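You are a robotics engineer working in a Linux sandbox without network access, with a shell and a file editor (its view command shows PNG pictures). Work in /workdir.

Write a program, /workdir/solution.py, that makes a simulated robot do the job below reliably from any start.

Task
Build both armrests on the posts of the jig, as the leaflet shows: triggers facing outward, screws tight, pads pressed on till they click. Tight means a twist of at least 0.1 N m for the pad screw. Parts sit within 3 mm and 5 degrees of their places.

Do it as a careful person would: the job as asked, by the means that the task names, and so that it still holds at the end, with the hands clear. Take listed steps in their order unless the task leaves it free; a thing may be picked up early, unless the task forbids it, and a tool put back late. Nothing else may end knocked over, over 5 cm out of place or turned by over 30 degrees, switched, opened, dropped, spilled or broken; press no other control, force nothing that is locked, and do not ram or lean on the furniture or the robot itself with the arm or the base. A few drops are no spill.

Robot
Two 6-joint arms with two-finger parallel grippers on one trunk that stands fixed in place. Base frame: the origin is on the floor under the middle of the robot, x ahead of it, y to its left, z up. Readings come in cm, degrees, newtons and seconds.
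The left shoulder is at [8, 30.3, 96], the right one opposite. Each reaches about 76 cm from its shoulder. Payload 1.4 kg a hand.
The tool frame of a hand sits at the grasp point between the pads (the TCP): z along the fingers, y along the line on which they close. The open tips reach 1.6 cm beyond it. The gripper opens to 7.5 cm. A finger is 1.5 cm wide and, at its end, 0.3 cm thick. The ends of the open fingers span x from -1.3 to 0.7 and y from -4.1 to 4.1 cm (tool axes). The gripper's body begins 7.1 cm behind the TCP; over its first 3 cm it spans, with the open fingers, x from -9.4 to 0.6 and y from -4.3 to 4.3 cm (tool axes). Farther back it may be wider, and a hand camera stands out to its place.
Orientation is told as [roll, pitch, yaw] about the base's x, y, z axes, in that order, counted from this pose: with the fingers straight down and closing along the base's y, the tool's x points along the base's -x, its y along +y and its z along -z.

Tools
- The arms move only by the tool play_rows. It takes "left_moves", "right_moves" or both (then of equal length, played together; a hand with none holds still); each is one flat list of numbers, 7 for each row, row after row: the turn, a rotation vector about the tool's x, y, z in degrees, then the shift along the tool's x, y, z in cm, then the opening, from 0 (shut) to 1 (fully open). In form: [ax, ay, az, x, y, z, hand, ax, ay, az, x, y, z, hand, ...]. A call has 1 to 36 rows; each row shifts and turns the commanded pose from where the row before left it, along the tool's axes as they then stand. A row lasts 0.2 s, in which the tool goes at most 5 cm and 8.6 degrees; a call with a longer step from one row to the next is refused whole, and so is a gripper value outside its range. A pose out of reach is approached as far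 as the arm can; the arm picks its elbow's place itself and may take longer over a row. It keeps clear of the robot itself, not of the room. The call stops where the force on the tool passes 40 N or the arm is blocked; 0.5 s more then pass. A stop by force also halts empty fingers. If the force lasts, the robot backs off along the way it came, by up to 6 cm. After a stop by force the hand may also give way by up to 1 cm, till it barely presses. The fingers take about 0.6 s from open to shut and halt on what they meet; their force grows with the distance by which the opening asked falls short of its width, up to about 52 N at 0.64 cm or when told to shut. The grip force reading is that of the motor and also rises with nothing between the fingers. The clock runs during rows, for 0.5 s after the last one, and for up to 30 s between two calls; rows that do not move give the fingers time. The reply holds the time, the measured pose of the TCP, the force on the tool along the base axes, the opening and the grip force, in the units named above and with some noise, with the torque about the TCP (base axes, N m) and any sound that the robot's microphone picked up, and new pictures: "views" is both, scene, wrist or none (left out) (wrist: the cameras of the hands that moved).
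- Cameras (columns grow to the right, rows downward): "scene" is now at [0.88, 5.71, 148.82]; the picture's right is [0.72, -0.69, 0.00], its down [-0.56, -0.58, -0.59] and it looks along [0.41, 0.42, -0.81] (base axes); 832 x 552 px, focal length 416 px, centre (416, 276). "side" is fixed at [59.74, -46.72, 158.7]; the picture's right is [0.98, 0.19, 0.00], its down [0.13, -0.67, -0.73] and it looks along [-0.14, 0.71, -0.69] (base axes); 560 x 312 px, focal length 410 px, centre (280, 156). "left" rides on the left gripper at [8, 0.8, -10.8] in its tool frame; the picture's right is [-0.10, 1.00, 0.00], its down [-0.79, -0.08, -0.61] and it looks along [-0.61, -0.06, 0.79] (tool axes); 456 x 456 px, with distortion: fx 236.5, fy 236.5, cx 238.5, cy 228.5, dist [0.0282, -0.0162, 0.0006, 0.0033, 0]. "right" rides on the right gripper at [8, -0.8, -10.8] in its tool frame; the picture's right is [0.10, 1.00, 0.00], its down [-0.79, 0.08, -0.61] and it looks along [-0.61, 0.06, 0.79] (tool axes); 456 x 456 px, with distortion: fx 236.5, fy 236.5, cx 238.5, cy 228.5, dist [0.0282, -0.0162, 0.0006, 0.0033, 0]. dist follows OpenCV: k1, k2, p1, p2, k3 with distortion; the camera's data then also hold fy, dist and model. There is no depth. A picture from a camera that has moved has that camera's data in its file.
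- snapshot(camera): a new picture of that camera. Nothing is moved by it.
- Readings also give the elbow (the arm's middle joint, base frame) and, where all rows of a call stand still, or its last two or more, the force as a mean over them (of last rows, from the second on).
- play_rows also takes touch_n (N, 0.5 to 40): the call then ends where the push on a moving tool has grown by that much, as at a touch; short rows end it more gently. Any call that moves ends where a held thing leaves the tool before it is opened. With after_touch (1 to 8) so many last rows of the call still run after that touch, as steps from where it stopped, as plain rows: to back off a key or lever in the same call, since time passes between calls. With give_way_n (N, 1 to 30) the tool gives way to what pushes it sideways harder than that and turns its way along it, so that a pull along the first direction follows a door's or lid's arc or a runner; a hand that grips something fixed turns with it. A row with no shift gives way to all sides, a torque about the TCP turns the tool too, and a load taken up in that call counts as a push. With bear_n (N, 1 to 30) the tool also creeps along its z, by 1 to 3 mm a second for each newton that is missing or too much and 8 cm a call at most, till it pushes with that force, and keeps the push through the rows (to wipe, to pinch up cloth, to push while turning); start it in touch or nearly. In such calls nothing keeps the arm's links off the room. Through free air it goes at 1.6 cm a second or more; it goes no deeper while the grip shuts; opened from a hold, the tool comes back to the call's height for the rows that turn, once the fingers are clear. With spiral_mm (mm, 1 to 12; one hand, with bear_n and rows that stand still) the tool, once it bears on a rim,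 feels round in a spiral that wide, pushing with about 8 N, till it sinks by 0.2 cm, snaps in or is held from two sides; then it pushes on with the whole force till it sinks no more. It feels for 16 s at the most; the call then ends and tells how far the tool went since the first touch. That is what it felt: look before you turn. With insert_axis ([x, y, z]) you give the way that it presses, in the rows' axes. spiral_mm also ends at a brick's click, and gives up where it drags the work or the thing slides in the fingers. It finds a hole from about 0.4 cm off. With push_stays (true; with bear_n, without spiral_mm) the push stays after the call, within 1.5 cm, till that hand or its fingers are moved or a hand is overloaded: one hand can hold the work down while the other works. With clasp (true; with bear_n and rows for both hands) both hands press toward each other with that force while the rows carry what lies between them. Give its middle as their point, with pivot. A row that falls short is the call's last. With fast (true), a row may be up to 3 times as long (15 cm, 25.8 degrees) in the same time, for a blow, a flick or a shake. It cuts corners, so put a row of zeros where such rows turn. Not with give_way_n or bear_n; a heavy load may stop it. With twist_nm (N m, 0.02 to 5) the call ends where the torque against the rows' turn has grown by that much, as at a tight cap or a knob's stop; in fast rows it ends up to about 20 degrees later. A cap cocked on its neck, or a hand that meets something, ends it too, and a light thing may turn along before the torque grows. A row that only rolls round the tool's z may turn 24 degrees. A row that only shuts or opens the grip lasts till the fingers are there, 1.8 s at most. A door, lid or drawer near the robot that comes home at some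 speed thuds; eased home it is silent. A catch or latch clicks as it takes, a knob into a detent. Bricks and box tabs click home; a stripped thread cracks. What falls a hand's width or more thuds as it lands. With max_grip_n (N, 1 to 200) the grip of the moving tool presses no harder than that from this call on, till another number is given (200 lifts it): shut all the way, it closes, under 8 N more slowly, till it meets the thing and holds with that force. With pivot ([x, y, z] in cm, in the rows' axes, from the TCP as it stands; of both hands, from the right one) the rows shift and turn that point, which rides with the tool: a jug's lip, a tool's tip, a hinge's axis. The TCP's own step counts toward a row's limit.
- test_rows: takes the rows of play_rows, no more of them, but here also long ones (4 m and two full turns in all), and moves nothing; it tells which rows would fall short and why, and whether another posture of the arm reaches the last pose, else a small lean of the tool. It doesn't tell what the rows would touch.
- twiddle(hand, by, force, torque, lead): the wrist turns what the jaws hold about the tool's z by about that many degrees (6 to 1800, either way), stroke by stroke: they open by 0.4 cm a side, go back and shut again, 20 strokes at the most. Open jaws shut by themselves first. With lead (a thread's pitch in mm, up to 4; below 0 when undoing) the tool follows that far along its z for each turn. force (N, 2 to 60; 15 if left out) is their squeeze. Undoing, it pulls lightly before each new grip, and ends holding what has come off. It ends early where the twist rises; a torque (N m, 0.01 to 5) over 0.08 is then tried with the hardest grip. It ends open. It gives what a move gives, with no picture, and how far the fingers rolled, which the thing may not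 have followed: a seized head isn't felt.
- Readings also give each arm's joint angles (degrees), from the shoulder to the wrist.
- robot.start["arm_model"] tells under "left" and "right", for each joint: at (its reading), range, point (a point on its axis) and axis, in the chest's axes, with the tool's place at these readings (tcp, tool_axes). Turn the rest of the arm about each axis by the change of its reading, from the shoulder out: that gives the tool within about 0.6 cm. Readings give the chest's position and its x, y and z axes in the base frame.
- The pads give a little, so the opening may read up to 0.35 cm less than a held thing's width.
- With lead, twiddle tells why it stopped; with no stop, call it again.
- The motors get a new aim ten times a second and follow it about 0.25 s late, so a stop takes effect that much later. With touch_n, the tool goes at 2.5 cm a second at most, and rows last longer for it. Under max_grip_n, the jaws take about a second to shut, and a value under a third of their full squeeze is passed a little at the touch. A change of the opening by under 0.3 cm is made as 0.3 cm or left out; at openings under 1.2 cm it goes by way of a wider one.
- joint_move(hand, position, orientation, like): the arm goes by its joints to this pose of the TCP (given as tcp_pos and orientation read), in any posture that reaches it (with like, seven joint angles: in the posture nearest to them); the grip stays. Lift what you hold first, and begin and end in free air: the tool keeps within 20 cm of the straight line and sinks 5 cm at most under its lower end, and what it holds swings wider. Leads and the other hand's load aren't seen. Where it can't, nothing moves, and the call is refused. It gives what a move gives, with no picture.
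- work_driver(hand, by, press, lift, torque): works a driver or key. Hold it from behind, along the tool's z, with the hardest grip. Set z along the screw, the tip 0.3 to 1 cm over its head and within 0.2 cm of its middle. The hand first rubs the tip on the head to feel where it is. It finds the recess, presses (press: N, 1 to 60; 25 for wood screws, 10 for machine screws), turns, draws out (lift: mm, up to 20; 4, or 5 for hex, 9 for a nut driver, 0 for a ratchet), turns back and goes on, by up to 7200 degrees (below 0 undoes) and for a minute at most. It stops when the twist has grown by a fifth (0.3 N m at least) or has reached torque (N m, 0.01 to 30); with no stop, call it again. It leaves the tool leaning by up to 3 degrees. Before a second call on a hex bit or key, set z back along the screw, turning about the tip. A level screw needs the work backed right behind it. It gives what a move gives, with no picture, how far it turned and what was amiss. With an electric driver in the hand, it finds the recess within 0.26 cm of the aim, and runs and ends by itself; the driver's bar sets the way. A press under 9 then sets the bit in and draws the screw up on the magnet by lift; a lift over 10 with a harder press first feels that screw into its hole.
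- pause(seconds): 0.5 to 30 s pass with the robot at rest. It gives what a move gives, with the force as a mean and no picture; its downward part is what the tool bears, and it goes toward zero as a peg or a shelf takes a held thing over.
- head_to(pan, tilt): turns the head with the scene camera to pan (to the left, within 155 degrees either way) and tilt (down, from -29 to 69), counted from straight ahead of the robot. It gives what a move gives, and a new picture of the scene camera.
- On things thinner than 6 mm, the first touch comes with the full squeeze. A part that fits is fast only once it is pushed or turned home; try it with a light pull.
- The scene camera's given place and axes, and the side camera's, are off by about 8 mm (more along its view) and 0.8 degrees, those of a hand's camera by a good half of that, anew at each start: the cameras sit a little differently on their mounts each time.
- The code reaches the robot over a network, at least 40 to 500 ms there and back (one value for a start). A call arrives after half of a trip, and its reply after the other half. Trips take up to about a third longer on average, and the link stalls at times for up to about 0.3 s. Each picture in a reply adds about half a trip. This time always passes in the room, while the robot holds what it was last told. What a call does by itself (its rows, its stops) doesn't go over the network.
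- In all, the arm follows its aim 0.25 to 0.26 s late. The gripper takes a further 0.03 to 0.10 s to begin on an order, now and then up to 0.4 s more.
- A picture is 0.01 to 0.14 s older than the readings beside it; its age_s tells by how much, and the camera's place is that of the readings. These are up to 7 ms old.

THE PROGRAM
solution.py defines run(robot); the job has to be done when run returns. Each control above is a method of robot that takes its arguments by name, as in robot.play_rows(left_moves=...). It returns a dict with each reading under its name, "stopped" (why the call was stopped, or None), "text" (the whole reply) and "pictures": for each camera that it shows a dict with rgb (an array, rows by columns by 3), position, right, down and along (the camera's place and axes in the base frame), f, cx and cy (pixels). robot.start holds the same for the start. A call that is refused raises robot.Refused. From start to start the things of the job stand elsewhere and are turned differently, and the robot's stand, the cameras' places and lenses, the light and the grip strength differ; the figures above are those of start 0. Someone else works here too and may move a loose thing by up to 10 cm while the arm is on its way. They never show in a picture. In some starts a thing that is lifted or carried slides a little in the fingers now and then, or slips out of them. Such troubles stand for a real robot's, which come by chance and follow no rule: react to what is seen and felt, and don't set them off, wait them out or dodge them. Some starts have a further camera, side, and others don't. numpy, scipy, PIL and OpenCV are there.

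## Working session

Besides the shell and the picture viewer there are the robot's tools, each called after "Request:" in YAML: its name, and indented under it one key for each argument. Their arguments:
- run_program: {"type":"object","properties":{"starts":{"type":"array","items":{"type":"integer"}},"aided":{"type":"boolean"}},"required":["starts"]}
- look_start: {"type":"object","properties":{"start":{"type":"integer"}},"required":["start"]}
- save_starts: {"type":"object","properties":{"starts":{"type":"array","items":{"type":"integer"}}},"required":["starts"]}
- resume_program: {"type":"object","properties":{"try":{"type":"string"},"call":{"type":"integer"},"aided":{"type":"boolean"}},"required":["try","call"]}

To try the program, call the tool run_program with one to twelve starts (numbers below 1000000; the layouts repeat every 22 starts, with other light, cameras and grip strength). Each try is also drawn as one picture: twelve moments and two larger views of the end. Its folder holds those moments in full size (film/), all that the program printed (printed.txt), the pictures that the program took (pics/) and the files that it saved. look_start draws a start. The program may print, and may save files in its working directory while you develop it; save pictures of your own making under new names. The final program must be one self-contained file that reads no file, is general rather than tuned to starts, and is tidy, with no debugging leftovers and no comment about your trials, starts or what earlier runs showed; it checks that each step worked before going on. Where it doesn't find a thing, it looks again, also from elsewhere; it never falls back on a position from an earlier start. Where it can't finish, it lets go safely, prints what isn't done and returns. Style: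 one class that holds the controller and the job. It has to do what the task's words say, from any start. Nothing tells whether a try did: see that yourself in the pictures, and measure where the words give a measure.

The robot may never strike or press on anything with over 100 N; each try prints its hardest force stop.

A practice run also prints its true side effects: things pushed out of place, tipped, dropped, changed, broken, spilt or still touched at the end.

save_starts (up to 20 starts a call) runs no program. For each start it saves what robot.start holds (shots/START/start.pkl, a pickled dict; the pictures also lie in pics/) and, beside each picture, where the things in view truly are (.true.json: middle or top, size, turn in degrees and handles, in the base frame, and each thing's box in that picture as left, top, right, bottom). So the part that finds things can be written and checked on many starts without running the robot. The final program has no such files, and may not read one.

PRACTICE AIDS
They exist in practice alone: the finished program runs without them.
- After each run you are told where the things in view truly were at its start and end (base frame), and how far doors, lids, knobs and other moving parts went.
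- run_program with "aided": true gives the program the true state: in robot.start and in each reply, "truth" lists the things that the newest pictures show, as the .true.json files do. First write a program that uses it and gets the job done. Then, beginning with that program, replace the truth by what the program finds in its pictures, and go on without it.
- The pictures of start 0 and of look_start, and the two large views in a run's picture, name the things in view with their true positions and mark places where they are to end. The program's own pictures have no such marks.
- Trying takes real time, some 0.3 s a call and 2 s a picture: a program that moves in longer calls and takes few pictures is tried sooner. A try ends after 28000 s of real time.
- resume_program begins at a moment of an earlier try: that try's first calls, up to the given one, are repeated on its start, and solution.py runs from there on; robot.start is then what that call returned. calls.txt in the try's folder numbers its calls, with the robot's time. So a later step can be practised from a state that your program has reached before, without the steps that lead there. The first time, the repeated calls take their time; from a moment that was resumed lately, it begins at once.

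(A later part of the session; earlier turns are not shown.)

```bash
cd /workdir; sed -n 1,420p src/f_job.py
```

```text
    # ------------------------------------------------------------ handling parts

    def find(self, kind):
        """A loose part of this kind, and the close view in which it has just been seen."""
        for _ in range(6):
            if not any(thing.sure for thing in self.loose(kind)):
                self.survey()
                self.locate(kind, 1)
            known = [thing for thing in self.loose(kind) if thing.sure]
            if not known:
                break
            view, thing = self.look_at(min(known, key=lambda thing: thing.tries))
            if thing:
                return view, thing
        raise Trouble('no %s was found' % kind)

    def spot(self, view, thing):
        """Find a part anew in the view of the hand that is about to take it."""
        kind, others = thing.kind, [other for other in self.things if other is not thing]
        options, least = [], (0.5 if kind in SHINY else 0.65) - 0.15 * has_fallen(thing)
        offsets = NEARBY
        if kind in SHINY:
            offsets = [(0, 0)] + [(pose - thing.pose)[:2, 3] for _, pose in detect(view, kind, others, thing.pose[:3, 3], 1.5, 1, RESTS[kind])]
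        for offset in offsets:
            part = resting(kind, shift(*offset) @ thing.pose, 0.5, 3)
            view.hand.step = np.zeros(6)
            seen, share = fit([(view, part)], others + [part], (4, 3, 2, 2), 5)[0]
            options.append((share if seen > 5 else least - 0.01 * norm(offset), world(part), view.hand.step))
            if share > 0.8 and kind not in SHINY:
                break
        share, pose, view.hand.step = max(options, key=first)
        self.note('pre-grasp', np.array([o[0] for o in options]), pose[:3,3]-thing.pose[:3,3], view.hand.step, pictures=[(view, [body(kind, pose)])])
        if share < least:
            self.forget(thing)
            raise Trouble('the %s is no longer where it was' % kind)
        orient(view, thing, pose, others)
        self.note('votes', float(thing.votes))
        if thing.pose[:3, 0] @ pose[:3, 0] < 0:
            raise Trouble('the %s lies the other way round' % kind)

    def pick(self, arm, thing, grasp):
        kind, plate = thing.kind, self.plate_under(thing)
        self.park(self.other(arm))
        above = inverse(arm, shift(z=3.5) @ thing.pose @ grasp.approach)
        arm.opening = next((opening for opening in (7.5, 6, 4.5, 3) if opening > grasp.opening
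                            and self.clearance(arm, above, opening) > 1), grasp.opening)
        view = self.go_and_look(arm, above)
        if plate:
            self.align(view)
        else:
            self.spot(view, thing)
        self.trust(arm, view.hand)
        goal = thing.pose @ grasp.approach
        wider = [grasp.opening + extra for extra in ((0.8,) if kind in SHINY else (2.8, 1.6, 0.8))]
        room = partial(self.clearance, arm, inverse(arm, goal), ignore=[thing], table=False, partner=False, sweep=3.5)
        self.jaws(arm, next((opening for opening in np.minimum(wider, FULL_OPENING) if room(opening) > 0.8), grasp.opening))
        self.line(arm, shift(z=0.6) @ goal)
        self.settle(arm, goal, FINGERTIPS, -0.12, 0.12, 0.08)
        miss = to_step(inv(self.tool(arm)) @ goal)
        self.jaws(arm, 0, grasp.squeeze or PARTS[kind].squeeze)
        arm.held, arm.grip, arm.grip_width = thing, from_step(miss * [1, 0, 1, 0, 1, 0]) @ inv(grasp.pose), grasp.width
        arm.first_grip, thing.seat = arm.grip, None
        self.note('gripped', miss, arm.width, self.reply[arm.name + '_grasp_force'])
        self.line(arm, shift(z=3.5) @ goal, learn=0)
        if plate and self.has_risen(arm, plate):
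            self.line(arm, goal, step=0.3, learn=0)
            self.release(arm, [0, 0, 3.5])
            raise Trouble('the plate rises with the screw')
        if grasp.twists:
            arm.grip_width = max(arm.width, 0.7 if kind == 'screw' else grasp.width - 0.25)
        self.check_grip(arm)

    def has_risen(self, arm, plate):
        """Whether a mounted plate is seen to have come up with the hand."""
        views = self.views(arm)
        stayed, risen = (self.inspect(plate, views, shift(z=height) @ plate.usual, 1)[0] for height in (0, 3.3))
        self.note('RISEN', stayed, risen)
        return risen > stayed

    def check_grip(self, arm):
        if arm.width < 0.25:
            self.lose(arm)
        if abs(arm.width - arm.grip_width + 0.1) > 0.4:
            raise Trouble('the %s is not in the fingers as it should be' % arm.held.kind)

    def release(self, arm, way):
        """Open the fingers a little and draw the hand back."""
        room, arm.held = 0.5 if arm.held.kind == 'screw' else 0.9, None
        self.jaws(arm, arm.width + room)
        self.line(arm, shift(*way) @ self.tool(arm), learn=0, shake=room > 0.5, hold=2)

    def put_down(self, arm, pose):
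        goal = pose @ inv(arm.grip)
        goal = shift(z=max(0, TABLE + 0.06 - apply(goal, FINGER[:, :3])[:, 2].min())) @ goal
        self.travel(arm, shift(z=3) @ goal)
        self.line(arm, shift(z=0.4) @ goal)
        self.settle(arm, goal, FINGERTIPS, 0.1, 0.5, 0.2, 3)
        height = apply(self.tool(arm), FINGERTIPS)[2] - apply(goal, FINGERTIPS)[2]
        self.probe(arm, FINGERTIPS, height + 0.1, height - 0.2)
        arm.held.pose, arm.held.distance = pose, np.inf
        overhung = arm.held.kind == 'column' and pose[2, 2] > 0.7 and goal[2, 3] < TABLE + 6
        self.release(arm, -4.5 * unit(goal[:3, 2] * [1, 1, 0]) + [0, 0, 0.5] if overhung else [0, 0, 3.5])

    def rake(self, thing):
        """Push a part into the open with shut fingers."""
        arm, tool, way, outcome = self.choose_stroke(thing, self.poke, 75, 1)
        self.note('RAKE', thing.kind, arm.name, apply(tool, FINGER_ENDS), way, inverse(arm, tool), outcome[:2, 3], yaw_of(outcome))
        self.park(self.other(arm))
        self.jaws(arm, 0, 20)
        self.travel(arm, shift(z=3) @ tool)
        self.line(arm, shift(z=0.6) @ tool)
        self.settle(arm, tool, FINGER_ENDS, -0.1, 0.1, 0.12, 5)
        self.sweep(arm, tool, FINGER_ENDS, way)
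        thing.pose, thing.distance = outcome, np.inf
        self.look_at(thing)

    def drag(self, thing):
        """Draw a long part that lies beyond the fingers' reach nearer, with the driver's bit for a hook."""
        _, start, way, outcome = self.choose_stroke(thing, self.hook, 84, 1.8)
        self.note('DRAG', thing.kind, thing.pose[:2, 3], yaw_of(thing.pose), start[:3, 3], way, outcome[:2, 3], yaw_of(outcome))
        arm = self.draw_driver([[start], [shift(*way) @ start]])
        tool = start @ inv(arm.grip)
        self.travel(arm, shift(z=3.5) @ tool)
        self.line(arm, shift(z=0.6) @ tool)
        self.settle(arm, tool, self.tip(arm), -0.2, 0.4, 0.3, 4, 3)
        self.sweep(arm, tool, self.tip(arm), way)
        thing.pose, thing.distance = outcome, np.inf
        self.stow_driver(arm)
        self.look_at(thing)

    def set_aside(self, arm):
        """Put what the hand holds back on the table: level if it can be, or else with the hand turned as it was at the pick."""
        stages, spheres = self.staging_poses(arm.held), box_beads(BOXES[arm.held.kind])
        slid = to_step(arm.grip @ inv(arm.first_grip)) * [1, 0, 1, 0, 1, 0]
        arm.grip = from_step(slid * (arm.held.kind not in SHINY)) @ arm.first_grip
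        if not np.isfinite(self.put_costs(arm, arm.held, stages, [grasp(inv(arm.grip), arm.width)], 3.2).min()):
            now, then = (place_beads(stages[0] @ inv(arm.first_grip) @ grip, spheres)[:, 2].min() for grip in (arm.grip, arm.first_grip))
            stages, arm.grip = shift(z=max(then - now, 0)) @ stages, arm.first_grip
        self.put_down(arm, stages[self.best_pose(arm, shift(z=0.3) @ stages, 3.2)])

    def tip_out(self, arm, end, away):
        """Tilt the held plate over a free spot, clear of a place, so that what lies in it slides off one end."""
        stages = self.staging_poses(arm.held)
        stages = stages[norm(stages[:, :2, 3] - away[:2]) > 10]
        options, boxes = [], self.obstacles([arm.held])
        for side, low in itertools.product((1, -1), repeat=2):
            corner = shift(2 * side, 7 * low)
            tilts = np.array([shift(z=0.7) @ shift(x=2 * side) @ rot(X, -low * angle) @ rot(Y, side * min(angle, 18)) @ inv(corner)
                              for angle in range(0, 61, 10)])
            poses = stages[:, None] @ tilts
            costs = self.put_costs(arm, arm.held, poses.reshape(-1, 4, 4), [grasp(inv(arm.grip), arm.width)], 1).reshape(len(stages), -1)
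            room = box_gap(np.c_[apply(stages, [0, 3 * low, 0.5]), np.zeros(len(stages))][:, None], *boxes)
            for path, cost in zip(poses, costs.max(1) + (low != end) + 0.2 * np.maximum(9 - room, 0) + self.random.uniform(0, 0.6, len(stages))):
                options.append((cost, path @ inv(arm.grip)))
        for cost, path in sorted(options, key=first)[:40]:
            if np.isfinite(cost) and self.clearance(arm, inverse(arm, path), partner=False).min() > 0.4:
                self.travel(arm, shift(z=2.5) @ path[0])
                self.drive(arm, inverse(arm, path).repeat(2, 0), learn=0)
                self.play(arm, [arm.aim + (-1) ** k * np.array([0, 0, 0, 1.5, 1.5, 4]) for k in range(8)] + [arm.aim], hold=3)
                self.note('tipped', cost, arm.held.pose[:3, 3])
                self.line(arm, shift(z=1) @ path[-1], learn=0)
                return
        raise Trouble('there is no room to tip the plate out')

    def post_observer(self, arm, seat):
        """Bring the other hand's camera to where it best adds to what this hand's camera tells of the held part."""
        observer, part, marks = self.other(arm), arm.held, np.array(PARTS[arm.held.kind].marks)
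        observer.opening = FULL_OPENING
        hands, parts = self.robot_bodies()
        parts = [piece for piece in parts if hands[arm.name] in lineage(piece)]

        def telling(viewer, q):
            camera = body('block', forward(viewer, q) @ viewer.mount)
            blockers = [piece for piece in parts if piece.kind != 'camera' or viewer is observer]
            return information(Record(**{**vars(viewer.lens), 'camera': camera, 'robot_parts': blockers}), part, self.things)

        def doubt(q):
            covariance = np.linalg.inv(own + telling(observer, q))
            levers = np.vstack([np.c_[np.eye(3), np.radians(np.cross(np.eye(3), mark)).T] for mark in marks])
            return np.diag(levers @ covariance @ levers.T) @ np.tile([1, 1, 0.3], len(marks))

        own = telling(arm, self.joints(arm)) + np.diag(np.array([0.3, 0.3, 0.3, 4, 4, 4]) ** -2.0)
        for near, far in ((13, 22), (20, 34)):
            options, rays = self.viewpoints(observer, apply(world(part), marks.mean(0)), near, far, clear=False)
            steep = unit(rays)[:, 2]
            good = (steep > 0.2) & (norm(options - self.joints(observer)) > 25)
            for height in (seat.part.stand, seat.part.entry + 3.5):
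                good &= self.apart(observer, options, inverse(arm, self.over(arm, seat, height))) > 1.5
            merits = [doubt(q) * (1 + 6 * max(seat.part.steep - rise, 0)) for q, rise in zip(options[good][:70], steep[good])]
            for goal in options[good][np.argsort(merits)[:25 * (len(merits) > 3)].astype(int)]:
                if self.route(observer, goal, 0):
                    self.travel(observer, goal)
                    return

    def measure(self, arm):
        """Find from both hands' cameras how the held part sits in the fingers, and where the hands are against the jig."""
        views = self.views(arm, self.other(arm))
        hand, shiny = views[0].hand, arm.held.kind in SHINY
        grip, doubt, pivot = arm.grip, GRIP_DOUBT, shift(*FINGERTIPS)
        if shiny:
            # Coils and threads are hard to make out, so each look starts afresh from how they were at the pick.
            grip = arm.first_grip
            doubt, pivot = AXIAL_GRIP_DOUBT, pivot @ rot(Y, np.degrees(np.arctan2(grip[0, 2], grip[2, 2])))
        fixed = [thing for thing in self.things if not thing.loose and thing.kind in ('jig', 'column', 'trigger', 'plate', 'holder')]
        fingers = [part for part in views[1].robot_parts if part.kind == 'finger' and part.parent is hand]

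        def sight(swing, slide, wide):
            guess = pivot @ rot(Y, swing) @ inv(pivot) @ grip @ shift(z=-slide)
            held = loosened(arm.held.kind, guess, np.multiply(doubt, [wide, 1, wide, 1, wide, 1]), pivot, hand)
            bodies = [thing if thing is self.jig else loosened(thing.kind, thing.usual, SEAT_DOUBT, thing.usual @ shift(*PARTS[thing.kind].middle))
                      for thing in fixed]
            others = bodies + [held] + [thing for thing in self.things if thing not in fixed + [arm.held]]
            for view in views:
                view.hand.step = np.zeros(6)
            fit([(views[1], item) for item in bodies], others, (4, 3), 4)
            carried = [(view, held) for view in views] + [(views[1], finger) for finger in fingers]
            search(carried + [(views[0], item) for item in bodies], others, [hand, held.parent], reach=16 if wide == 1 else 28)
            results = fit(carried + [(view, item) for view in views for item in bodies], others, (3, 3, 2, 2))
            self.note('measured', results[:4], held.parent.step, hand.step, views[1].hand.step, np.array([overall(results[4 + k::len(bodies)]) for k in range(len(bodies))]),
                      pictures=[(view, bodies + [held] + fingers) for view in views])
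            return overall(results[:2]), world(held), list(map(world, bodies)), [view.hand.step for view in views]

        outcomes = [sight(0, 0, 1)]
        for swing, slide in SLIPS:
            if not shiny and max(outcomes, key=first)[0] < 0.7:
                outcomes.append(sight(swing, slide, 3))
        share, pose, poses, steps = max(outcomes, key=first)
        if not shiny and share < 0.58:
            raise Trouble('the %s cannot be made out in the fingers' % arm.held.kind)
        for thing, found in zip(fixed, poses):
            thing.pose = found
        for view, step in zip(views, steps):
            view.hand.step = step
            self.trust(view.arm, view.hand)
        arm.grip, arm.held.pose = inv(world(hand)) @ pose, pose
        if arm.held.kind == 'screw':
            self.follow_plate(views, arm.held.seat.post.parts['plate'])

    def follow_plate(self, views, plate):
        """How much of a mounted plate's outline is seen. If that is little, the plate is sought anew: a screw may have pushed it round."""
        def sight(spread):
            part = loosened('plate', plate.usual, spread * np.array([0.2, 0.1, 0.02, 0.1, 0.1, 2.5]) + 0.001)
            sightings, others = [(view, part) for view in views], [part] + [thing for thing in self.things if thing is not plate]
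            search(sightings, others, [part.parent], 2, 24)
            return overall(fit(sightings, others, (3, 2, 2))), world(part)

        for view in views:
            accept(view.hand)
            view.hand.sigma = None
        before = sight(0)[0]
        share, pose = max(map(sight, (0.5, 1, 1.5)), key=first) if before < 0.72 else (0, None)
        self.note('FOLLOW', before, share, share and to_step(inv(plate.usual) @ pose))
        if share < max(before + 0.15, 0.7):
            return before
        plate.pose = pose
        if norm(apply(pose - plate.usual, PARTS['plate'].marks)).min() < 0.35:
            plate.usual = pose
        return share

    def miss(self, arm, seat):
        """Where the leading point of the held part is, counted from its place."""
        mark = PARTS[arm.held.kind].marks[0]
        return apply(inv(seat.host.pose) @ self.tool(arm) @ arm.grip, mark) - apply(seat.offset, mark)

    def over(self, arm, seat, height, aside=(0, 0)):
        """The tool pose that holds the part over its seat."""
        return seat.host.pose @ shift(*aside, height) @ seat.offset @ inv(arm.grip)

    def tip(self, arm):
        return apply(arm.grip, PARTS[arm.held.kind].marks[0])

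    def hover(self, arm, seat, height, aside=(0, 0), highest=0.7, lowest=0.12, looks=4):
        """Bring the held part, by eye, to where a dip of the shoulder lands it at this height over its seat."""
        part = seat.part
        for _ in range(looks):
            self.settle(arm, self.over(arm, seat, height, aside), self.tip(arm), lowest, highest, part.aim, 4, part.turn)
            self.measure(arm)
            self.note('hover', self.miss(arm, seat), to_step(inv(seat.host.pose @ seat.offset) @ arm.held.pose)[3:])
            if self.settle(arm, self.over(arm, seat, height, aside), self.tip(arm), lowest - 0.07, highest + 0.2, 1.25 * part.aim, 0, 1.5 * part.turn):
                return

    def approach(self, arm, seat):
        """Carry the held part to just over its seat, with the other hand's camera looking on."""
        self.travel(arm, self.over(arm, seat, seat.part.entry + 1.5))
        arm.held.seat = seat
        self.check_grip(arm)
        self.post_observer(arm, seat)
        self.measure(arm)
        self.line(arm, self.over(arm, seat, seat.part.entry + 0.7))

    def feel_about(self, arm, seat):
        """Places round a seat's middle to try in turn; every few tries the onlooking camera moves to a new spot."""
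        for count, aside in enumerate(SEARCH):
            if count % 3 == 2:
                self.post_observer(arm, seat)
                self.measure(arm)
            yield aside

    def upper_hole(self, seat):
        """How far the plate's hole lies beside a screw's seat in the column."""
        spots = apply(inv(seat.host.pose) @ seat.post.parts['plate'].pose, PARTS['plate'].marks)
        return min(spots[:, :2] - seat.offset[:2, 3], key=norm)

    def between_holes(self, seat):
        """The spot beside a screw's seat at which its tip best passes the plate's hole and meets the column's."""
        upper = self.upper_hole(seat)
        return upper * max(0.6, 1 - 0.13 / (norm(upper) + 0.01))

    def enter(self, arm, seat, release=None):
        """Feel the held part into the mouth of its seat, and on to the height at which it is to be let go, if one is given."""
        part, screw = seat.part, arm.held.kind == 'screw'
        self.approach(arm, seat)
        for aside in self.feel_about(arm, seat):
            # As the wrist yields, a screw's tip skids the way that the fingers point.
            aim = aside + self.between_holes(seat) - 0.11 * (inv(seat.host.pose) @ self.tool(arm))[:2, 2] if screw else aside
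            self.hover(arm, seat, part.mouth, aim, 0.7 + part.entry - part.mouth, 0.12 + part.entry - part.mouth)
            height = self.miss(arm, seat)[2]
            self.probe(arm, self.tip(arm), height - part.mouth + 0.33, height - part.entry - 0.1)
            self.note('probed', self.miss(arm, seat), np.array(aim, float))
            if self.sink(arm, seat, release):
                return
            for count, radius in enumerate(part.rubs):
                self.measure(arm)
                # A screw is first rubbed into the plate's hole; then it draws that over the column's.
                on_plate = screw and not count and self.miss(arm, seat)[2] > part.entry - 0.12
                centre = aside + self.upper_hole(seat) if on_plate else aside
                self.scrub(arm, self.tip(arm), apply(self.over(arm, seat, 0, centre), self.tip(arm)), radius)
                self.note('rubbed', np.array(centre, float), self.miss(arm, seat))
                if self.sink(arm, seat, release):
                    return
            self.hoist(arm, self.tip(arm), part.entry + 0.45 - self.miss(arm, seat)[2])
        raise Trouble('the %s does not go in' % arm.held.kind)

    def sink(self, arm, seat, release):
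        """Whether the held part is in the mouth of its seat and goes on to the height of its release."""
        height = self.miss(arm, seat)[2]
        if height > seat.part.mouth - 0.16:
            return False
        if release and height > release + 0.1:
            self.probe(arm, self.tip(arm), height - release, 0)
        return not release or self.miss(arm, seat)[2] < min(release + 0.25, seat.part.mouth - 0.22)

    def seat_pad(self, arm, seat):
        """Hook the pad's pocket over one corner of the plate, draw it against the plate's end and side, and level it."""
        def askew(side, end, roll, pitch, across, along, height=0):
            return (seat.host.pose @ seat.offset @ shift(-1.9 * side, 7 * end, 1.1 + height) @ rot(Y, side * roll) @ rot(X, -end * pitch)
                    @ shift(side * (1.9 + across), end * (along - 7)) @ inv(arm.grip))

        self.approach(arm, seat)
        corners = sorted(itertools.product((1, -1), repeat=2), key=lambda signs: -joint_room(inverse(arm, askew(*signs, 6, 2.5, 0, 0, 0.9))))
        for side, end in corners:
            point, axes = self.tip(arm), (seat.host.pose @ seat.offset)[:3, :3] * [side, end, 1]
            self.line(arm, askew(side, end, 6, 2.5, 0.3, 0.3, 0.9))
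            self.settle(arm, askew(side, end, 6, 2.5, 0.3, 0.3), point, 0.6, 1.1, 0.08, 4, 0.6)
            for pose, force in (((6, 2.5, 0.3, 0.3), [0, 0, -3]), ((6, 2.5, 0.3, 0), [0, -3, -2.5]), ((6, 0, 0.3, 0), [0, -2.5, -3]),
                                ((6, 0, 0, 0), [-4, 0, -3]), ((0, 0, 0, 0, -0.5), [-3, 0, -5]), ((0, 0, 0, 0, -0.9), [0, 0, -6])):
                self.lean(arm, askew(side, end, *pose), point, axes @ force)
            self.lean(arm, self.tool(arm), point, [0, 0, -1], 2)
            self.measure(arm)
            self.note('pad', self.misfit(arm.held, seat))
            if (self.misfit(arm.held, seat) < [0.5, 0.55]).all():
                return
            self.line(arm, self.over(arm, seat, seat.part.entry + 0.8), learn=0)
            self.check_grip(arm)
            self.measure(arm)
        raise Trouble('the pad does not go onto its plate')

    def press_home(self, pad):
        """Press on the middle of a pad with shut fingers, harder each time, till it clicks."""
        top, options = apply(pad.pose, [0, 0, PAD_HEIGHT]), []
        tools = np.array([pinch(*top, heading, tilt) for heading in range(-80, 81, 10) for tilt in range(0, 61, 4)])
        for arm in self.arms.values():
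            for tool, cost in zip(tools, self.grasp_costs(arm, pad, tools, 0, 2.5)):
                if np.isfinite(cost):
                    q = inverse(arm, tool)
                    way = apply(tool, FINGER_ENDS) - link_poses(arm, q)[2][:3, 3]
                    force = np.r_[way[:2] / max(-way[2], norm(way[:2]) / 0.4), -1]
                    options.append((cost + 30 * abs(self.lead(arm, q, (FINGER_ENDS, force))).max(), arm, tool, force))
        if not options:
            raise Trouble('no hand reaches the top of the pad')
        cost, arm, tool, force = min(options, key=first)
        self.note('press', cost, arm.name, inverse(arm, tool), force)
        self.park(self.other(arm))
        self.travel(arm, shift(z=2.5) @ tool)
        self.jaws(arm, 0, 20)
        self.line(arm, shift(z=-0.2) @ tool, learn=0)
        for newtons in (18, 22, 26, 30, 34, 38):
            self.bear(arm, inverse(arm, tool), FINGER_ENDS, 5)
            self.lean(arm, tool, FINGER_ENDS, newtons * force, 4, 2)
            self.note('  pressed', newtons, apply(self.tool(arm), FINGER_ENDS) - apply(tool, FINGER_ENDS), self.reply[arm.name + '_wrist_force'])
            self.lean(arm, tool, FINGER_ENDS, [0, 0, -3], 3, 0)
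            if self.heard('snap'):
                break
        self.line(arm, shift(z=2.5) @ tool, learn=0)
        if not self.heard('snap'):
            raise Trouble('the pad did not click')

    def heard(self, word):
        return any(word in sound for sound in self.sounds)

    def insert(self, arm, seat, grasp):
        """Put the held part into its seat and let go of it; if it does not rest there as it should, take it again."""
        thing, self.sounds = arm.held, []
        for attempt in range(3):
            if attempt:
                thing.pose = flat(*thing.pose[:2, 3], yaw_of(thing.pose), max(thing.pose[2, 3], (seat.host.pose @ seat.offset)[2, 3] + grasp.release))
                self.pick(arm, thing, grasp)
            if thing.kind == 'pad':
                self.seat_pad(arm, seat)
            else:
                self.enter(arm, seat, grasp.release)
            if thing.kind == 'column':
                self.slide_down(arm, seat)
            elif thing.kind == 'plate':
                self.hover(arm, seat, 0.35, highest=0.13, lowest=-0.13, looks=6)
            elif thing.kind == 'screw':
                self.note('unrelaxed', self.miss(arm, seat), apply(inv(seat.host.pose @ seat.offset) @ self.tool(arm), FINGER[:, :3])[:, 2].min())
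                self.check_swing(arm, seat)
            self.note('down', self.miss(arm, seat))
```

```bash
cd /workdir; sed -n 420,680p src/f_job.py
```

```text
            self.note('down', self.miss(arm, seat))
            self.release(arm, [0, 0, 3.5])
            if thing.kind == 'screw':
                self.unsure = arm, thing
            if self.unsure or self.seated(arm, thing, seat):
                return
        self.forget(thing)
        raise Trouble('the %s does not stay in its seat' % thing.kind)

    def check_swing(self, arm, seat):
        """A screw that has swung round in the fingers draws the hand aside. It is taken out along its length, or it would lever the plate."""
        self.relax(arm)
        aside = seat.host.pose[:3, :2] @ self.miss(arm, seat)[:2]
        if norm(aside) > 0.4:
            self.line(arm, shift(*0.4 * unit(aside) + [0, 0, 0.9]) @ self.tool(arm), learn=0)
            raise Trouble('the screw has swung round in the fingers')

    def check_seat(self):
        """Look whether the part that is in doubt rests in its seat."""
        arm, thing = self.unsure
        thing.seat.post.parts.pop(thing.seat.name, None)
        thing.loose = True
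        self.park(self.other(arm))
        if thing.kind == 'screw':
            self.check_screw(thing, thing.seat)
        elif not self.seated(arm, thing, thing.seat, (1, 2), 0.15):
            self.forget(thing)
        self.unsure = None

    def check_screw(self, screw, seat):
        """Look down into a plate. A screw that stands in its hole counts as mounted; one that leans or has toppled goes back to the table."""
        plate, place, findings = seat.post.parts['plate'], seat.host.pose @ seat.offset, []
        self.things = [thing for thing in self.things if thing is not screw and not astray(thing)]
        for _ in range(6):
            view = self.look_down(apply(place, [0, 0, 0.5]), 16, 0.98)
            if view is None:
                raise Trouble('there is no way to look into the plate')
            plate.pose = plate.usual
            self.align(view)
            share = self.follow_plate([view], plate)
            if share > 0.42:
                findings.append(stray_screw(view, plate, np.copysign(3.6, (inv(plate.pose) @ place)[1, 3])))
            self.note('SCREW', share, findings and (round(findings[-1][0], 3), findings[-1][2]), view.arm.name, unit(world(view.camera)[:3, 3] - place[:3, 3])[2], pictures=[(view, [plate, body('screw', findings[-1][1] if findings and findings[-1][0] > 0.035 else place @ shift(z=0.68))])])
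            if len(findings) == 3 or len(findings) == 1 and findings[0][0] < 0.022 and not findings[0][2]:
                break
            self.look_elsewhere(view, place[:3, 3])
        if not findings:
            for name in ('plate', *holes(seat.post)):
                self.forget(seat.post.parts.pop(name, screw))
            return
        strength, pose, _ = sorted(findings, key=first)[len(findings) // 2]
        toppled, gone = strength > 0.033, np.mean([empty for _, _, empty in findings]) > 0.5
        leaning, self.leaning = screw is self.leaning and not gone, None
        if toppled or leaning:
            stray = body('screw', pose if toppled else place @ shift(z=seat.part.stand))
            stray.loose = stray.sure = True
            self.things.append(stray)
            move = self.choose_move(stray, [seat], False)
            if move is None:
                raise Trouble('no hand gets at the screw in the plate')
            self.note('RETRIEVE', move.arm.name, move.cost, bool(move.grasp.twists), inverse(move.arm, pose @ move.grasp.approach))
            self.pick(move.arm, stray, move.grasp)
            self.put_down(move.arm, move.target)
        elif gone:
            self.forget(screw)
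        else:
            self.things.append(screw)
            self.count_in(screw, seat, place)

    def count_in(self, thing, seat, pose):
        thing.pose = thing.usual = pose @ shift(z=seat.part.stand)
        thing.loose, seat.post.parts[seat.name] = False, thing

    def seated(self, arm, thing, seat, looks=(0, 1, 2), caution=0):
        """Whether a part is seen to rest in its seat, and so counts as mounted. In doubt, the hand's camera looks again from elsewhere."""
        part, let_go, place = seat.part, thing.pose, seat.host.pose @ seat.offset
        for look in looks:
            if look:
                options, rays = self.viewpoints(arm, top_of(thing), part.distance - 4, part.distance + 6)
                if len(options):
                    self.travel(arm, options[np.argmax(unit(rays)[:, 2] + self.random.uniform(0, 0.4, len(options)))], hold=3)
            views, results = self.views(arm, self.other(arm)), []
            for guess, roam in ((place, 0), (let_go, 0), (let_go, 2)):
                results.append(self.inspect(thing, views, guess, roam))
                share, thing.pose = max(results, key=first)
                beside, over = self.misfit(thing, seat)
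                self.note('INSERTED', thing.kind, share, self.misfit(thing, seat))
                if share > caution + (0.45 if thing.kind in SHINY else 0.6) and beside < part.play and over < 0.4:
                    found = to_step(inv(place) @ thing.pose) * [1, 1, 0, 0, 0, 1] * (thing.kind in ('trigger', 'plate'))
                    self.count_in(thing, seat, place @ from_step(found))
                    return True
        return False

    def misfit(self, thing, seat):
        """How far the marks of a part lie beside their places at the most, and how far over them."""
        marks = PARTS[thing.kind].marks
        misses = apply(inv(seat.host.pose) @ thing.pose, marks) - apply(seat.offset, marks)
        return np.array([norm(misses[:, :2]).max(), misses[:, 2].max()])

    def inspect(self, thing, views, guess, roam):
        """How much of a part's outline is seen where it has come to rest on the jig, and its pose. It is sought near a guess."""
        part = loosened(thing.kind, guess, [0.3, 0.3, 0.5, 4, 4, 4], guess @ shift(*PARTS[thing.kind].middle))
        fixed = [t for t in self.things if not t.loose and t.kind in ('jig', 'column', 'trigger', 'plate') and t is not thing]
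        others = [part] + [t for t in self.things if t is not thing]
        if roam:
            search([(view, part) for view in views], others, [part.parent], roam, 24)
        results = fit([(view, item) for item in [part] + fixed for view in views], others, (5, 4, 3, 2, 2), 3).reshape(-1, len(views), 2)
        self.note('inspected', results[0], part.parent.step, np.array([overall(r) for r in results[1:]]), pictures=[(view, [part]) for view in views])
        return overall(results[0]), world(part)

    def seats(self, kind, post, hole=0):
        """The poses in which a part may go onto a post; hole tells a screw's place along the column's top."""
        height, yaws = SEATS[kind]
        if kind == 'column':
            host, offsets = self.jig, [shift(0, 7 * post.side, height) @ rot(Z, 90 * post.side)]
        else:
            host = {**post.plan, **post.parts}['plate' if kind == 'pad' else 'column']
            height -= post.driven.get(hole, 0)
            offsets = [shift(1.35 * (kind == 'trigger'), hole, height) @ rot(Z, yaw) for yaw in yaws]
        return [Record(post=post, name=hole or kind, part=PARTS[kind], host=host, offset=offset) for offset in offsets]

    def open_seats(self, kind):
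        """The seats that a part of this kind may take next. Of a post's screws the far one comes first, so no hand passes over one."""
        seats = []
        for post in self.posts:
            for name in [name for name in (holes(post) if kind == 'screw' else [kind]) if name not in post.parts][:1]:
                seats += self.seats(kind, post, name if kind == 'screw' else 0)
        return seats

    # ------------------------------------------------------------ the driver

    def draw_driver(self, places):
        """Take the driver from its holder, with the arm and the grasp that reach all places; each is a list of poses that would serve."""
        grasps = GRASPS['driver']

        def costs(arm):
            return self.put_costs(arm, self.driver, [self.driver.pose], grasps, 7.5)[0] + sum(
                self.put_costs(arm, self.driver, poses, grasps, 2.5).min(0) for poses in places)

        cost, arm, grasp = min(((cost, arm, grasp.pose) for arm in self.arms.values() for cost, grasp in zip(costs(arm), grasps)), key=first)
        if not np.isfinite(cost):
            raise Trouble('no grasp of the driver reaches all places')
        self.park(self.other(arm))
        arm.opening = FULL_OPENING
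        view = self.go_and_look(arm, self.driver.pose @ grasp @ shift(z=-6))
        foot = body('block', self.holder.pose, sigma=[0.6, 0.6, 0.05, 0.1, 0.1, 2])
        pair = [body('driver', DRIVER_STOWED, foot), body('holder', np.eye(4), foot)]
        results = fit([(view, item) for item in pair], pair, (6, 4, 3, 2, 2), 10)
        self.note('driver', cost, results, foot.step, view.hand.step, pictures=[(view, pair[::-1])])
        if results[0, 1] < 0.5:
            raise Trouble('the driver is not in its holder')
        self.driver.pose, self.holder.pose = map(world, pair)
        self.holder.usual = self.holder.pose
        self.trust(arm, view.hand)
        goal = self.driver.pose @ grasp
        self.line(arm, goal)
        self.settle(arm, goal, FINGERTIPS, -0.15, 0.15, 0.08)
        self.jaws(arm, 0)
        start, arm.aim = self.tool(arm), arm.read.copy()
        arm.held, arm.grip, arm.grip_width = self.driver, inv(start) @ self.driver.pose, grasps[0].width
        self.note('gripped', to_step(inv(goal) @ start), arm.width)
        self.check_grip(arm)
        for rise in range(1, 9):
            self.line(arm, shift(z=rise) @ start, learn=0)
            self.note('  drawn', rise, to_step(inv(self.holder.pose) @ self.driver.pose), self.reply[arm.name + '_wrist_force'])
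            if self.tool(arm)[2, 3] < start[2, 3] + rise - 2.5:
                raise Trouble('the driver sticks in its holder')
        return arm

    def set_bit(self, arm, seat):
        """Put the bit into a screw's recess."""
        self.approach(arm, seat)
        for aside in self.feel_about(arm, seat):
            self.hover(arm, seat, seat.part.mouth, aside, lowest=0.2)
            height = self.miss(arm, seat)[2]
            self.probe(arm, self.tip(arm), height - seat.part.stand + 0.15, height - seat.part.entry - 0.1)
            self.measure(arm)
            miss = self.miss(arm, seat)
            self.note('bit', miss)
            if norm(miss[:2] - aside) < 0.17 and miss[2] < seat.part.mouth - 0.16:
                return
            self.hoist(arm, self.tip(arm), seat.part.entry + 0.5 - miss[2])
        self.balk(seat, 'the bit does not find the screw')

    def balk(self, seat, reason):
        """Leave off driving a screw. If it has not gone down at all, it does not stand straight and is to be put in anew."""
        if seat.post.driven.get(seat.name, 0) < 0.15:
            seat.post.driven[seat.name], self.leaning = 0, seat.post.parts[seat.name]
        raise Trouble(reason)

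    def run_screw(self, arm, seat):
        """Press the driver on till its clutch clicks; returns whether the screw is tight."""
        start, height = self.tool(arm), self.miss(arm, seat)[2]
        force, most, heights, twists, self.sounds = 11.0, 15.0, [], [], []
        self.bear(arm, inverse(arm, start), self.tip(arm), 6)
        for _ in range(30):
            q = inverse(arm, shift(z=max(self.miss(arm, seat)[2] - height, -1.4)) @ start)
            while self.bear(arm, q, self.tip(arm), force)['stopped'] and force > 8:
                force = most = force - 0.75
            reply = self.call('pause', seconds=2)
            heights.append(self.miss(arm, seat)[2])
            twists.append(reply[arm.name + '_moment'][2])
            self.note('  run', force, self.miss(arm, seat), twists[-1], reply[arm.name + '_wrist_force'])
            strayed = norm(self.miss(arm, seat)[:2]) > 0.8 or heights[-1] < -1.8
            if self.heard('click') or strayed or len(heights) > 8 and heights[-9] - heights[-1] < 0.04:
                break
            if len(heights) > 1 and heights[-2] - heights[-1] < 0.08:
                force = min(force + 0.75, most)
        twisted = self.heard('click') or np.mean(twists[-3:]) - np.percentile(twists, 10) > 0.22
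        self.bear(arm, q, self.tip(arm), 3)
        # The twist that is left in the bit wedges it in the recess.
        centre = apply(self.tool(arm), self.tip(arm))
        unwound = shift(*centre) @ rot(Z, 8) @ shift(*-centre) @ self.tool(arm)
        self.line(arm, unwound, learn=0, push=(self.tip(arm), [0, 0, -3]))
        self.measure(arm)
        miss = self.miss(arm, seat)
        self.note('run', twisted, miss, self.reply[arm.name + '_moment'])
        seated = norm(miss[:2]) < 0.45 and miss[2] > -0.8
        if seated:
            seat.post.driven[seat.name] = np.clip(seat.part.stand - miss[2] + seat.post.driven.get(seat.name, 0), 0, 0.75)
        for turn in (0, 5, -5, 10):
            self.line(arm, shift(z=3.5) @ shift(*centre) @ rot(Z, turn) @ shift(*-centre) @ unwound, learn=0)
            self.note('  out', self.miss(arm, seat))
            if self.miss(arm, seat)[2] > miss[2] + 1.2:
                if not seated and not self.heard('click'):
                    self.balk(seat, 'the bit slides off the screw')
                return twisted and seated and seat.post.driven[seat.name] > 0.42
        raise Trouble('the bit sticks in the screw')

    def slide_down(self, arm, seat):
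        """Let the held part slide down its guide till it stops; returns how far it then is over its seat."""
        height, stalls = self.miss(arm, seat)[2], 0
        for _ in range(15):
            self.line(arm, self.over(arm, seat, max(height - 1, -0.2)), step=0.3, learn=0.3 * (height > 1), push=(self.tip(arm), [0, 0, -0.5]))
            self.note('  slid', self.miss(arm, seat), self.reply[arm.name + '_wrist_force'])
            before, height = height, self.miss(arm, seat)[2]
            stalls = stalls + 1 if height > before - 0.05 else 0
            if stalls > 2 * (height > 1):
                break
        return height

    def stow_driver(self, arm):
        seat = Record(part=PARTS['driver'], host=self.holder, offset=DRIVER_STOWED)
        for attempt in range(3):
            if attempt:
                self.line(arm, self.over(arm, seat, seat.part.entry + 1.5), learn=0)
            self.enter(arm, seat)
            if self.slide_down(arm, seat) < 1.5:
                break
        self.note('stowed', self.miss(arm, seat))
        arm.held, self.driver.pose = None, self.holder.pose @ DRIVER_STOWED
        self.jaws(arm, FULL_OPENING)
        self.line(arm, self.tool(arm) @ shift(z=-6), learn=0)
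```

```bash
cd /workdir; cat src/g_main.py; cat ed.py
```

```text
    # ------------------------------------------------------------ the job

    def lacking(self, kind):
        """How many parts of a kind are still to be mounted."""
        return PARTS[kind].count - sum(part.kind == kind for post in self.posts for part in post.parts.values())

    def take_inventory(self):
        """Find all loose parts; a screw may also lie in a plate."""
        self.survey()
        for kind in ('column', 'pad', 'plate', 'trigger', 'spring'):
            self.locate(kind, self.lacking(kind))
        if not self.locate('screw', self.lacking('screw'), sweep=False):
            riders = 0
            for plate in self.loose('plate'):
                view, plate = self.look_at(plate)
                riders += bool(plate and self.rider(view, plate))
            if not self.locate('screw', self.lacking('screw') - riders):
                self.survey()
                if not self.locate('screw', self.lacking('screw') - riders, sweep=False):
                    self.doubtful = self.loose('plate')
        self.things = [thing for thing in self.things if thing.sure or not thing.loose]
        self.counted = True

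    def rider(self, view, plate):
        """The end of a plate near which a screw lies in it, or 0."""
        short = sum(thing.sure for thing in self.loose('screw')) < self.lacking('screw')
        strength, place = clutter(view, plate, [thing for thing in self.things if thing is not plate])
        self.note('clutter', strength, place, short, pictures=[(view, [plate])])
        likely = strength > 0.14 or plate in self.doubtful if short else strength > 0.22 and plate.tries < 3
        return np.copysign(1, place) if likely and plate.tries < 5 else 0

    def gather(self, step):
        """Bring one of those parts of later steps into the open that the growing armrests would put out of reach; returns whether there was one."""
        for thing in [thing for thing in self.things if thing.loose and thing.sure and thing.tries < 5]:
            before = STEPS[:STEPS.index(thing.kind)]
            if step in before and norm(thing.pose[:2, 3] - self.jig.pose[:2, 3]) < 28:
                present = self.things
                self.things = [other for other in present if not (other.loose and other.kind in before)] + [
                    part for post in self.posts for kind, part in post.plan.items() if kind in before]
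                later = self.ease_of_pick(thing)
                self.things = present
                if later > 1.3 and later >= self.ease_of_pick(thing) + 0.3:
                    self.note('GATHER', thing.kind, thing.pose[:2, 3], later)
                    self.carry(*self.look_at(thing), False)
                    return True
        return False

    def carry(self, view, thing, direct=True):
        """Take a part that a view has just shown one move nearer to its seat."""
        if thing is None:
            raise Trouble('a part is no longer where it was')
        thing.tries += 1
        end = self.rider(view, thing) if thing.kind == 'plate' and direct else 0
        move = self.choose_move(thing, self.open_seats(thing.kind), direct and not end)
        if move is None:
            remote = from_shoulder(apply(thing.pose, box_beads(BOXES[thing.kind])[:, :3])).min() > 62
            (self.drag if remote and thing.kind in FOOTPRINTS else self.rake)(thing)
            return
        self.note('MOVE', thing.kind, thing.pose[:2, 3], move.arm.name, move.cost, move.seat and (move.seat.post.side, move.seat.name), bool(move.grasp.twists), inverse(move.arm, thing.pose @ move.grasp.approach), inverse(move.arm, move.target @ move.grasp.pose))
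        self.pick(move.arm, thing, move.grasp)
        if move.seat:
            self.insert(move.arm, move.seat, move.grasp)
            return
        if end:
            self.doubtful = [plate for plate in self.doubtful if plate is not thing]
            self.tip_out(move.arm, end, move.target[:3, 3])
        self.put_down(move.arm, move.target)
        if end:
            self.survey()
            self.locate('screw', self.lacking('screw'), sweep=False)

    def free_hands(self):
        """Draw the hands back from whatever they are near, and put away what they hold."""
        for arm in self.arms.values():
            for _ in range(5):
                if self.clearance(arm, self.joints(arm), partner=False) < 1:
                    higher = inverse(arm, shift(z=2) @ self.tool(arm))
                    self.drive(arm, [higher if joint_room(higher) > 0 else self.joints(arm) - [0, 2, 0, 0, 0, 0]], learn=0)
        for arm in self.arms.values():
            if arm.held and arm.width < 0.25:
                self.lose(arm)
            elif arm.held is self.driver is not None:
                self.stow_driver(arm)
            elif arm.held:
                self.park(self.other(arm))
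                self.set_aside(arm)

    def mount(self, kind):
        for post in self.posts:
            for part in post.parts.values():
                part.pose = part.usual
        if not self.gather(kind):
            self.carry(*self.find(kind))

    def press_pad(self, post):
        self.press_home(post.parts['pad'])
        post.tight.add('pad')

    def tighten(self):
        """Drive home all screws that are not yet tight."""
        screws = [(post, hole) for post in self.posts for hole in holes(post) if hole not in post.tight]
        arm = self.draw_driver([[seat.host.pose @ seat.offset for seat in self.seats('bit', *screw)] for screw in screws])
        for post, hole in screws:
            self.unsure = arm, post.parts[hole]
            for _ in range(3):
                seats = self.seats('bit', post, hole)
                seat = seats[self.best_pose(arm, [seat.host.pose @ seat.offset for seat in seats], seats[0].part.entry + 1.5)]
                self.set_bit(arm, seat)
                if self.run_screw(arm, seat):
                    post.tight.add(hole)
                    self.note('TIGHT', post.side, hole)
                    break
            else:
                self.balk(seat, 'a screw does not come tight')
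        self.unsure = None
        self.stow_driver(arm)

    def to_do(self):
        """What is left of the job, in the leaflet's order: for each step its name and the action that takes it further."""
        if not self.posts:
            return [('find the jig and build the armrests', self.set_up)]
        steps = [('see whether a part is in its seat', self.check_seat)] * bool(self.unsure)
        steps += [('find the parts', self.take_inventory)] * (not self.counted)
        for kind in STEPS:
            if kind == 'pad':
                steps += [('tighten the screws', self.tighten)] * any(set(holes(post)) - post.tight for post in self.posts)
                steps += [('press a pad home', partial(self.press_pad, post)) for post in self.posts if 'pad' in set(post.parts) - post.tight]
            if self.open_seats(kind):
                steps.append(('mount a %s' % kind, partial(self.mount, kind)))
        return steps + [('take the hands clear', partial(self.park, *self.arms.values()))] * any(map(self.astir, self.arms.values()))

    def progress(self):
        return sum(len(post.parts) + len(post.tight) for post in self.posts)

    def build(self):
        """Work through the steps; after a setback, tidy up, look at the bench anew and go on."""
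        best, idle, upset = 0, 0, False
        while self.to_do() and idle < 24 and self.setbacks < 9:
            name, action = self.to_do()[0]
            try:
                if upset and self.posts:
                    self.free_hands()
                upset = False
                action()
            except (Trouble, ValueError, self.robot.Refused) as trouble:
                print('Setback while trying to %s: %s' % (name, trouble))
                self.note('TROUBLE', trouble)
                self.setbacks, self.counted, upset = self.setbacks + 1, False, True
            self.checkpoint('%04d' % self.n)
            idle += 1
            if self.progress() > best:
                best, idle, self.setbacks = self.progress(), 0, 0

    def run(self):
        try:
            self.build()
        finally:
            left = [name for name, _ in self.to_do()]
            if left:
                self.let_go()
            print('Not done: %s.' % '; '.join(left) if left else 'Both armrests are built.')

    def let_go(self):
        """Put away what the hands hold and take them clear; failing that, open them where they are."""
        for _ in range(2):
            try:
                self.free_hands()
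                self.park(*self.arms.values())
                return
            except (Trouble, self.robot.Refused) as trouble:
                print('Setback while letting go: %s' % trouble)
def sub(p,a,b):
    p='/workdir/src/'+p;s=open(p).read();assert a in s,(p,a);open(p,'w').write(s.replace(a,b))
def between(p,a,b,new):
    p='/workdir/src/'+p;s=open(p).read();i=s.index(a);j=s.index(b,i) if b else len(s);open(p,'w').write(s[:i]+new+s[j:])
```

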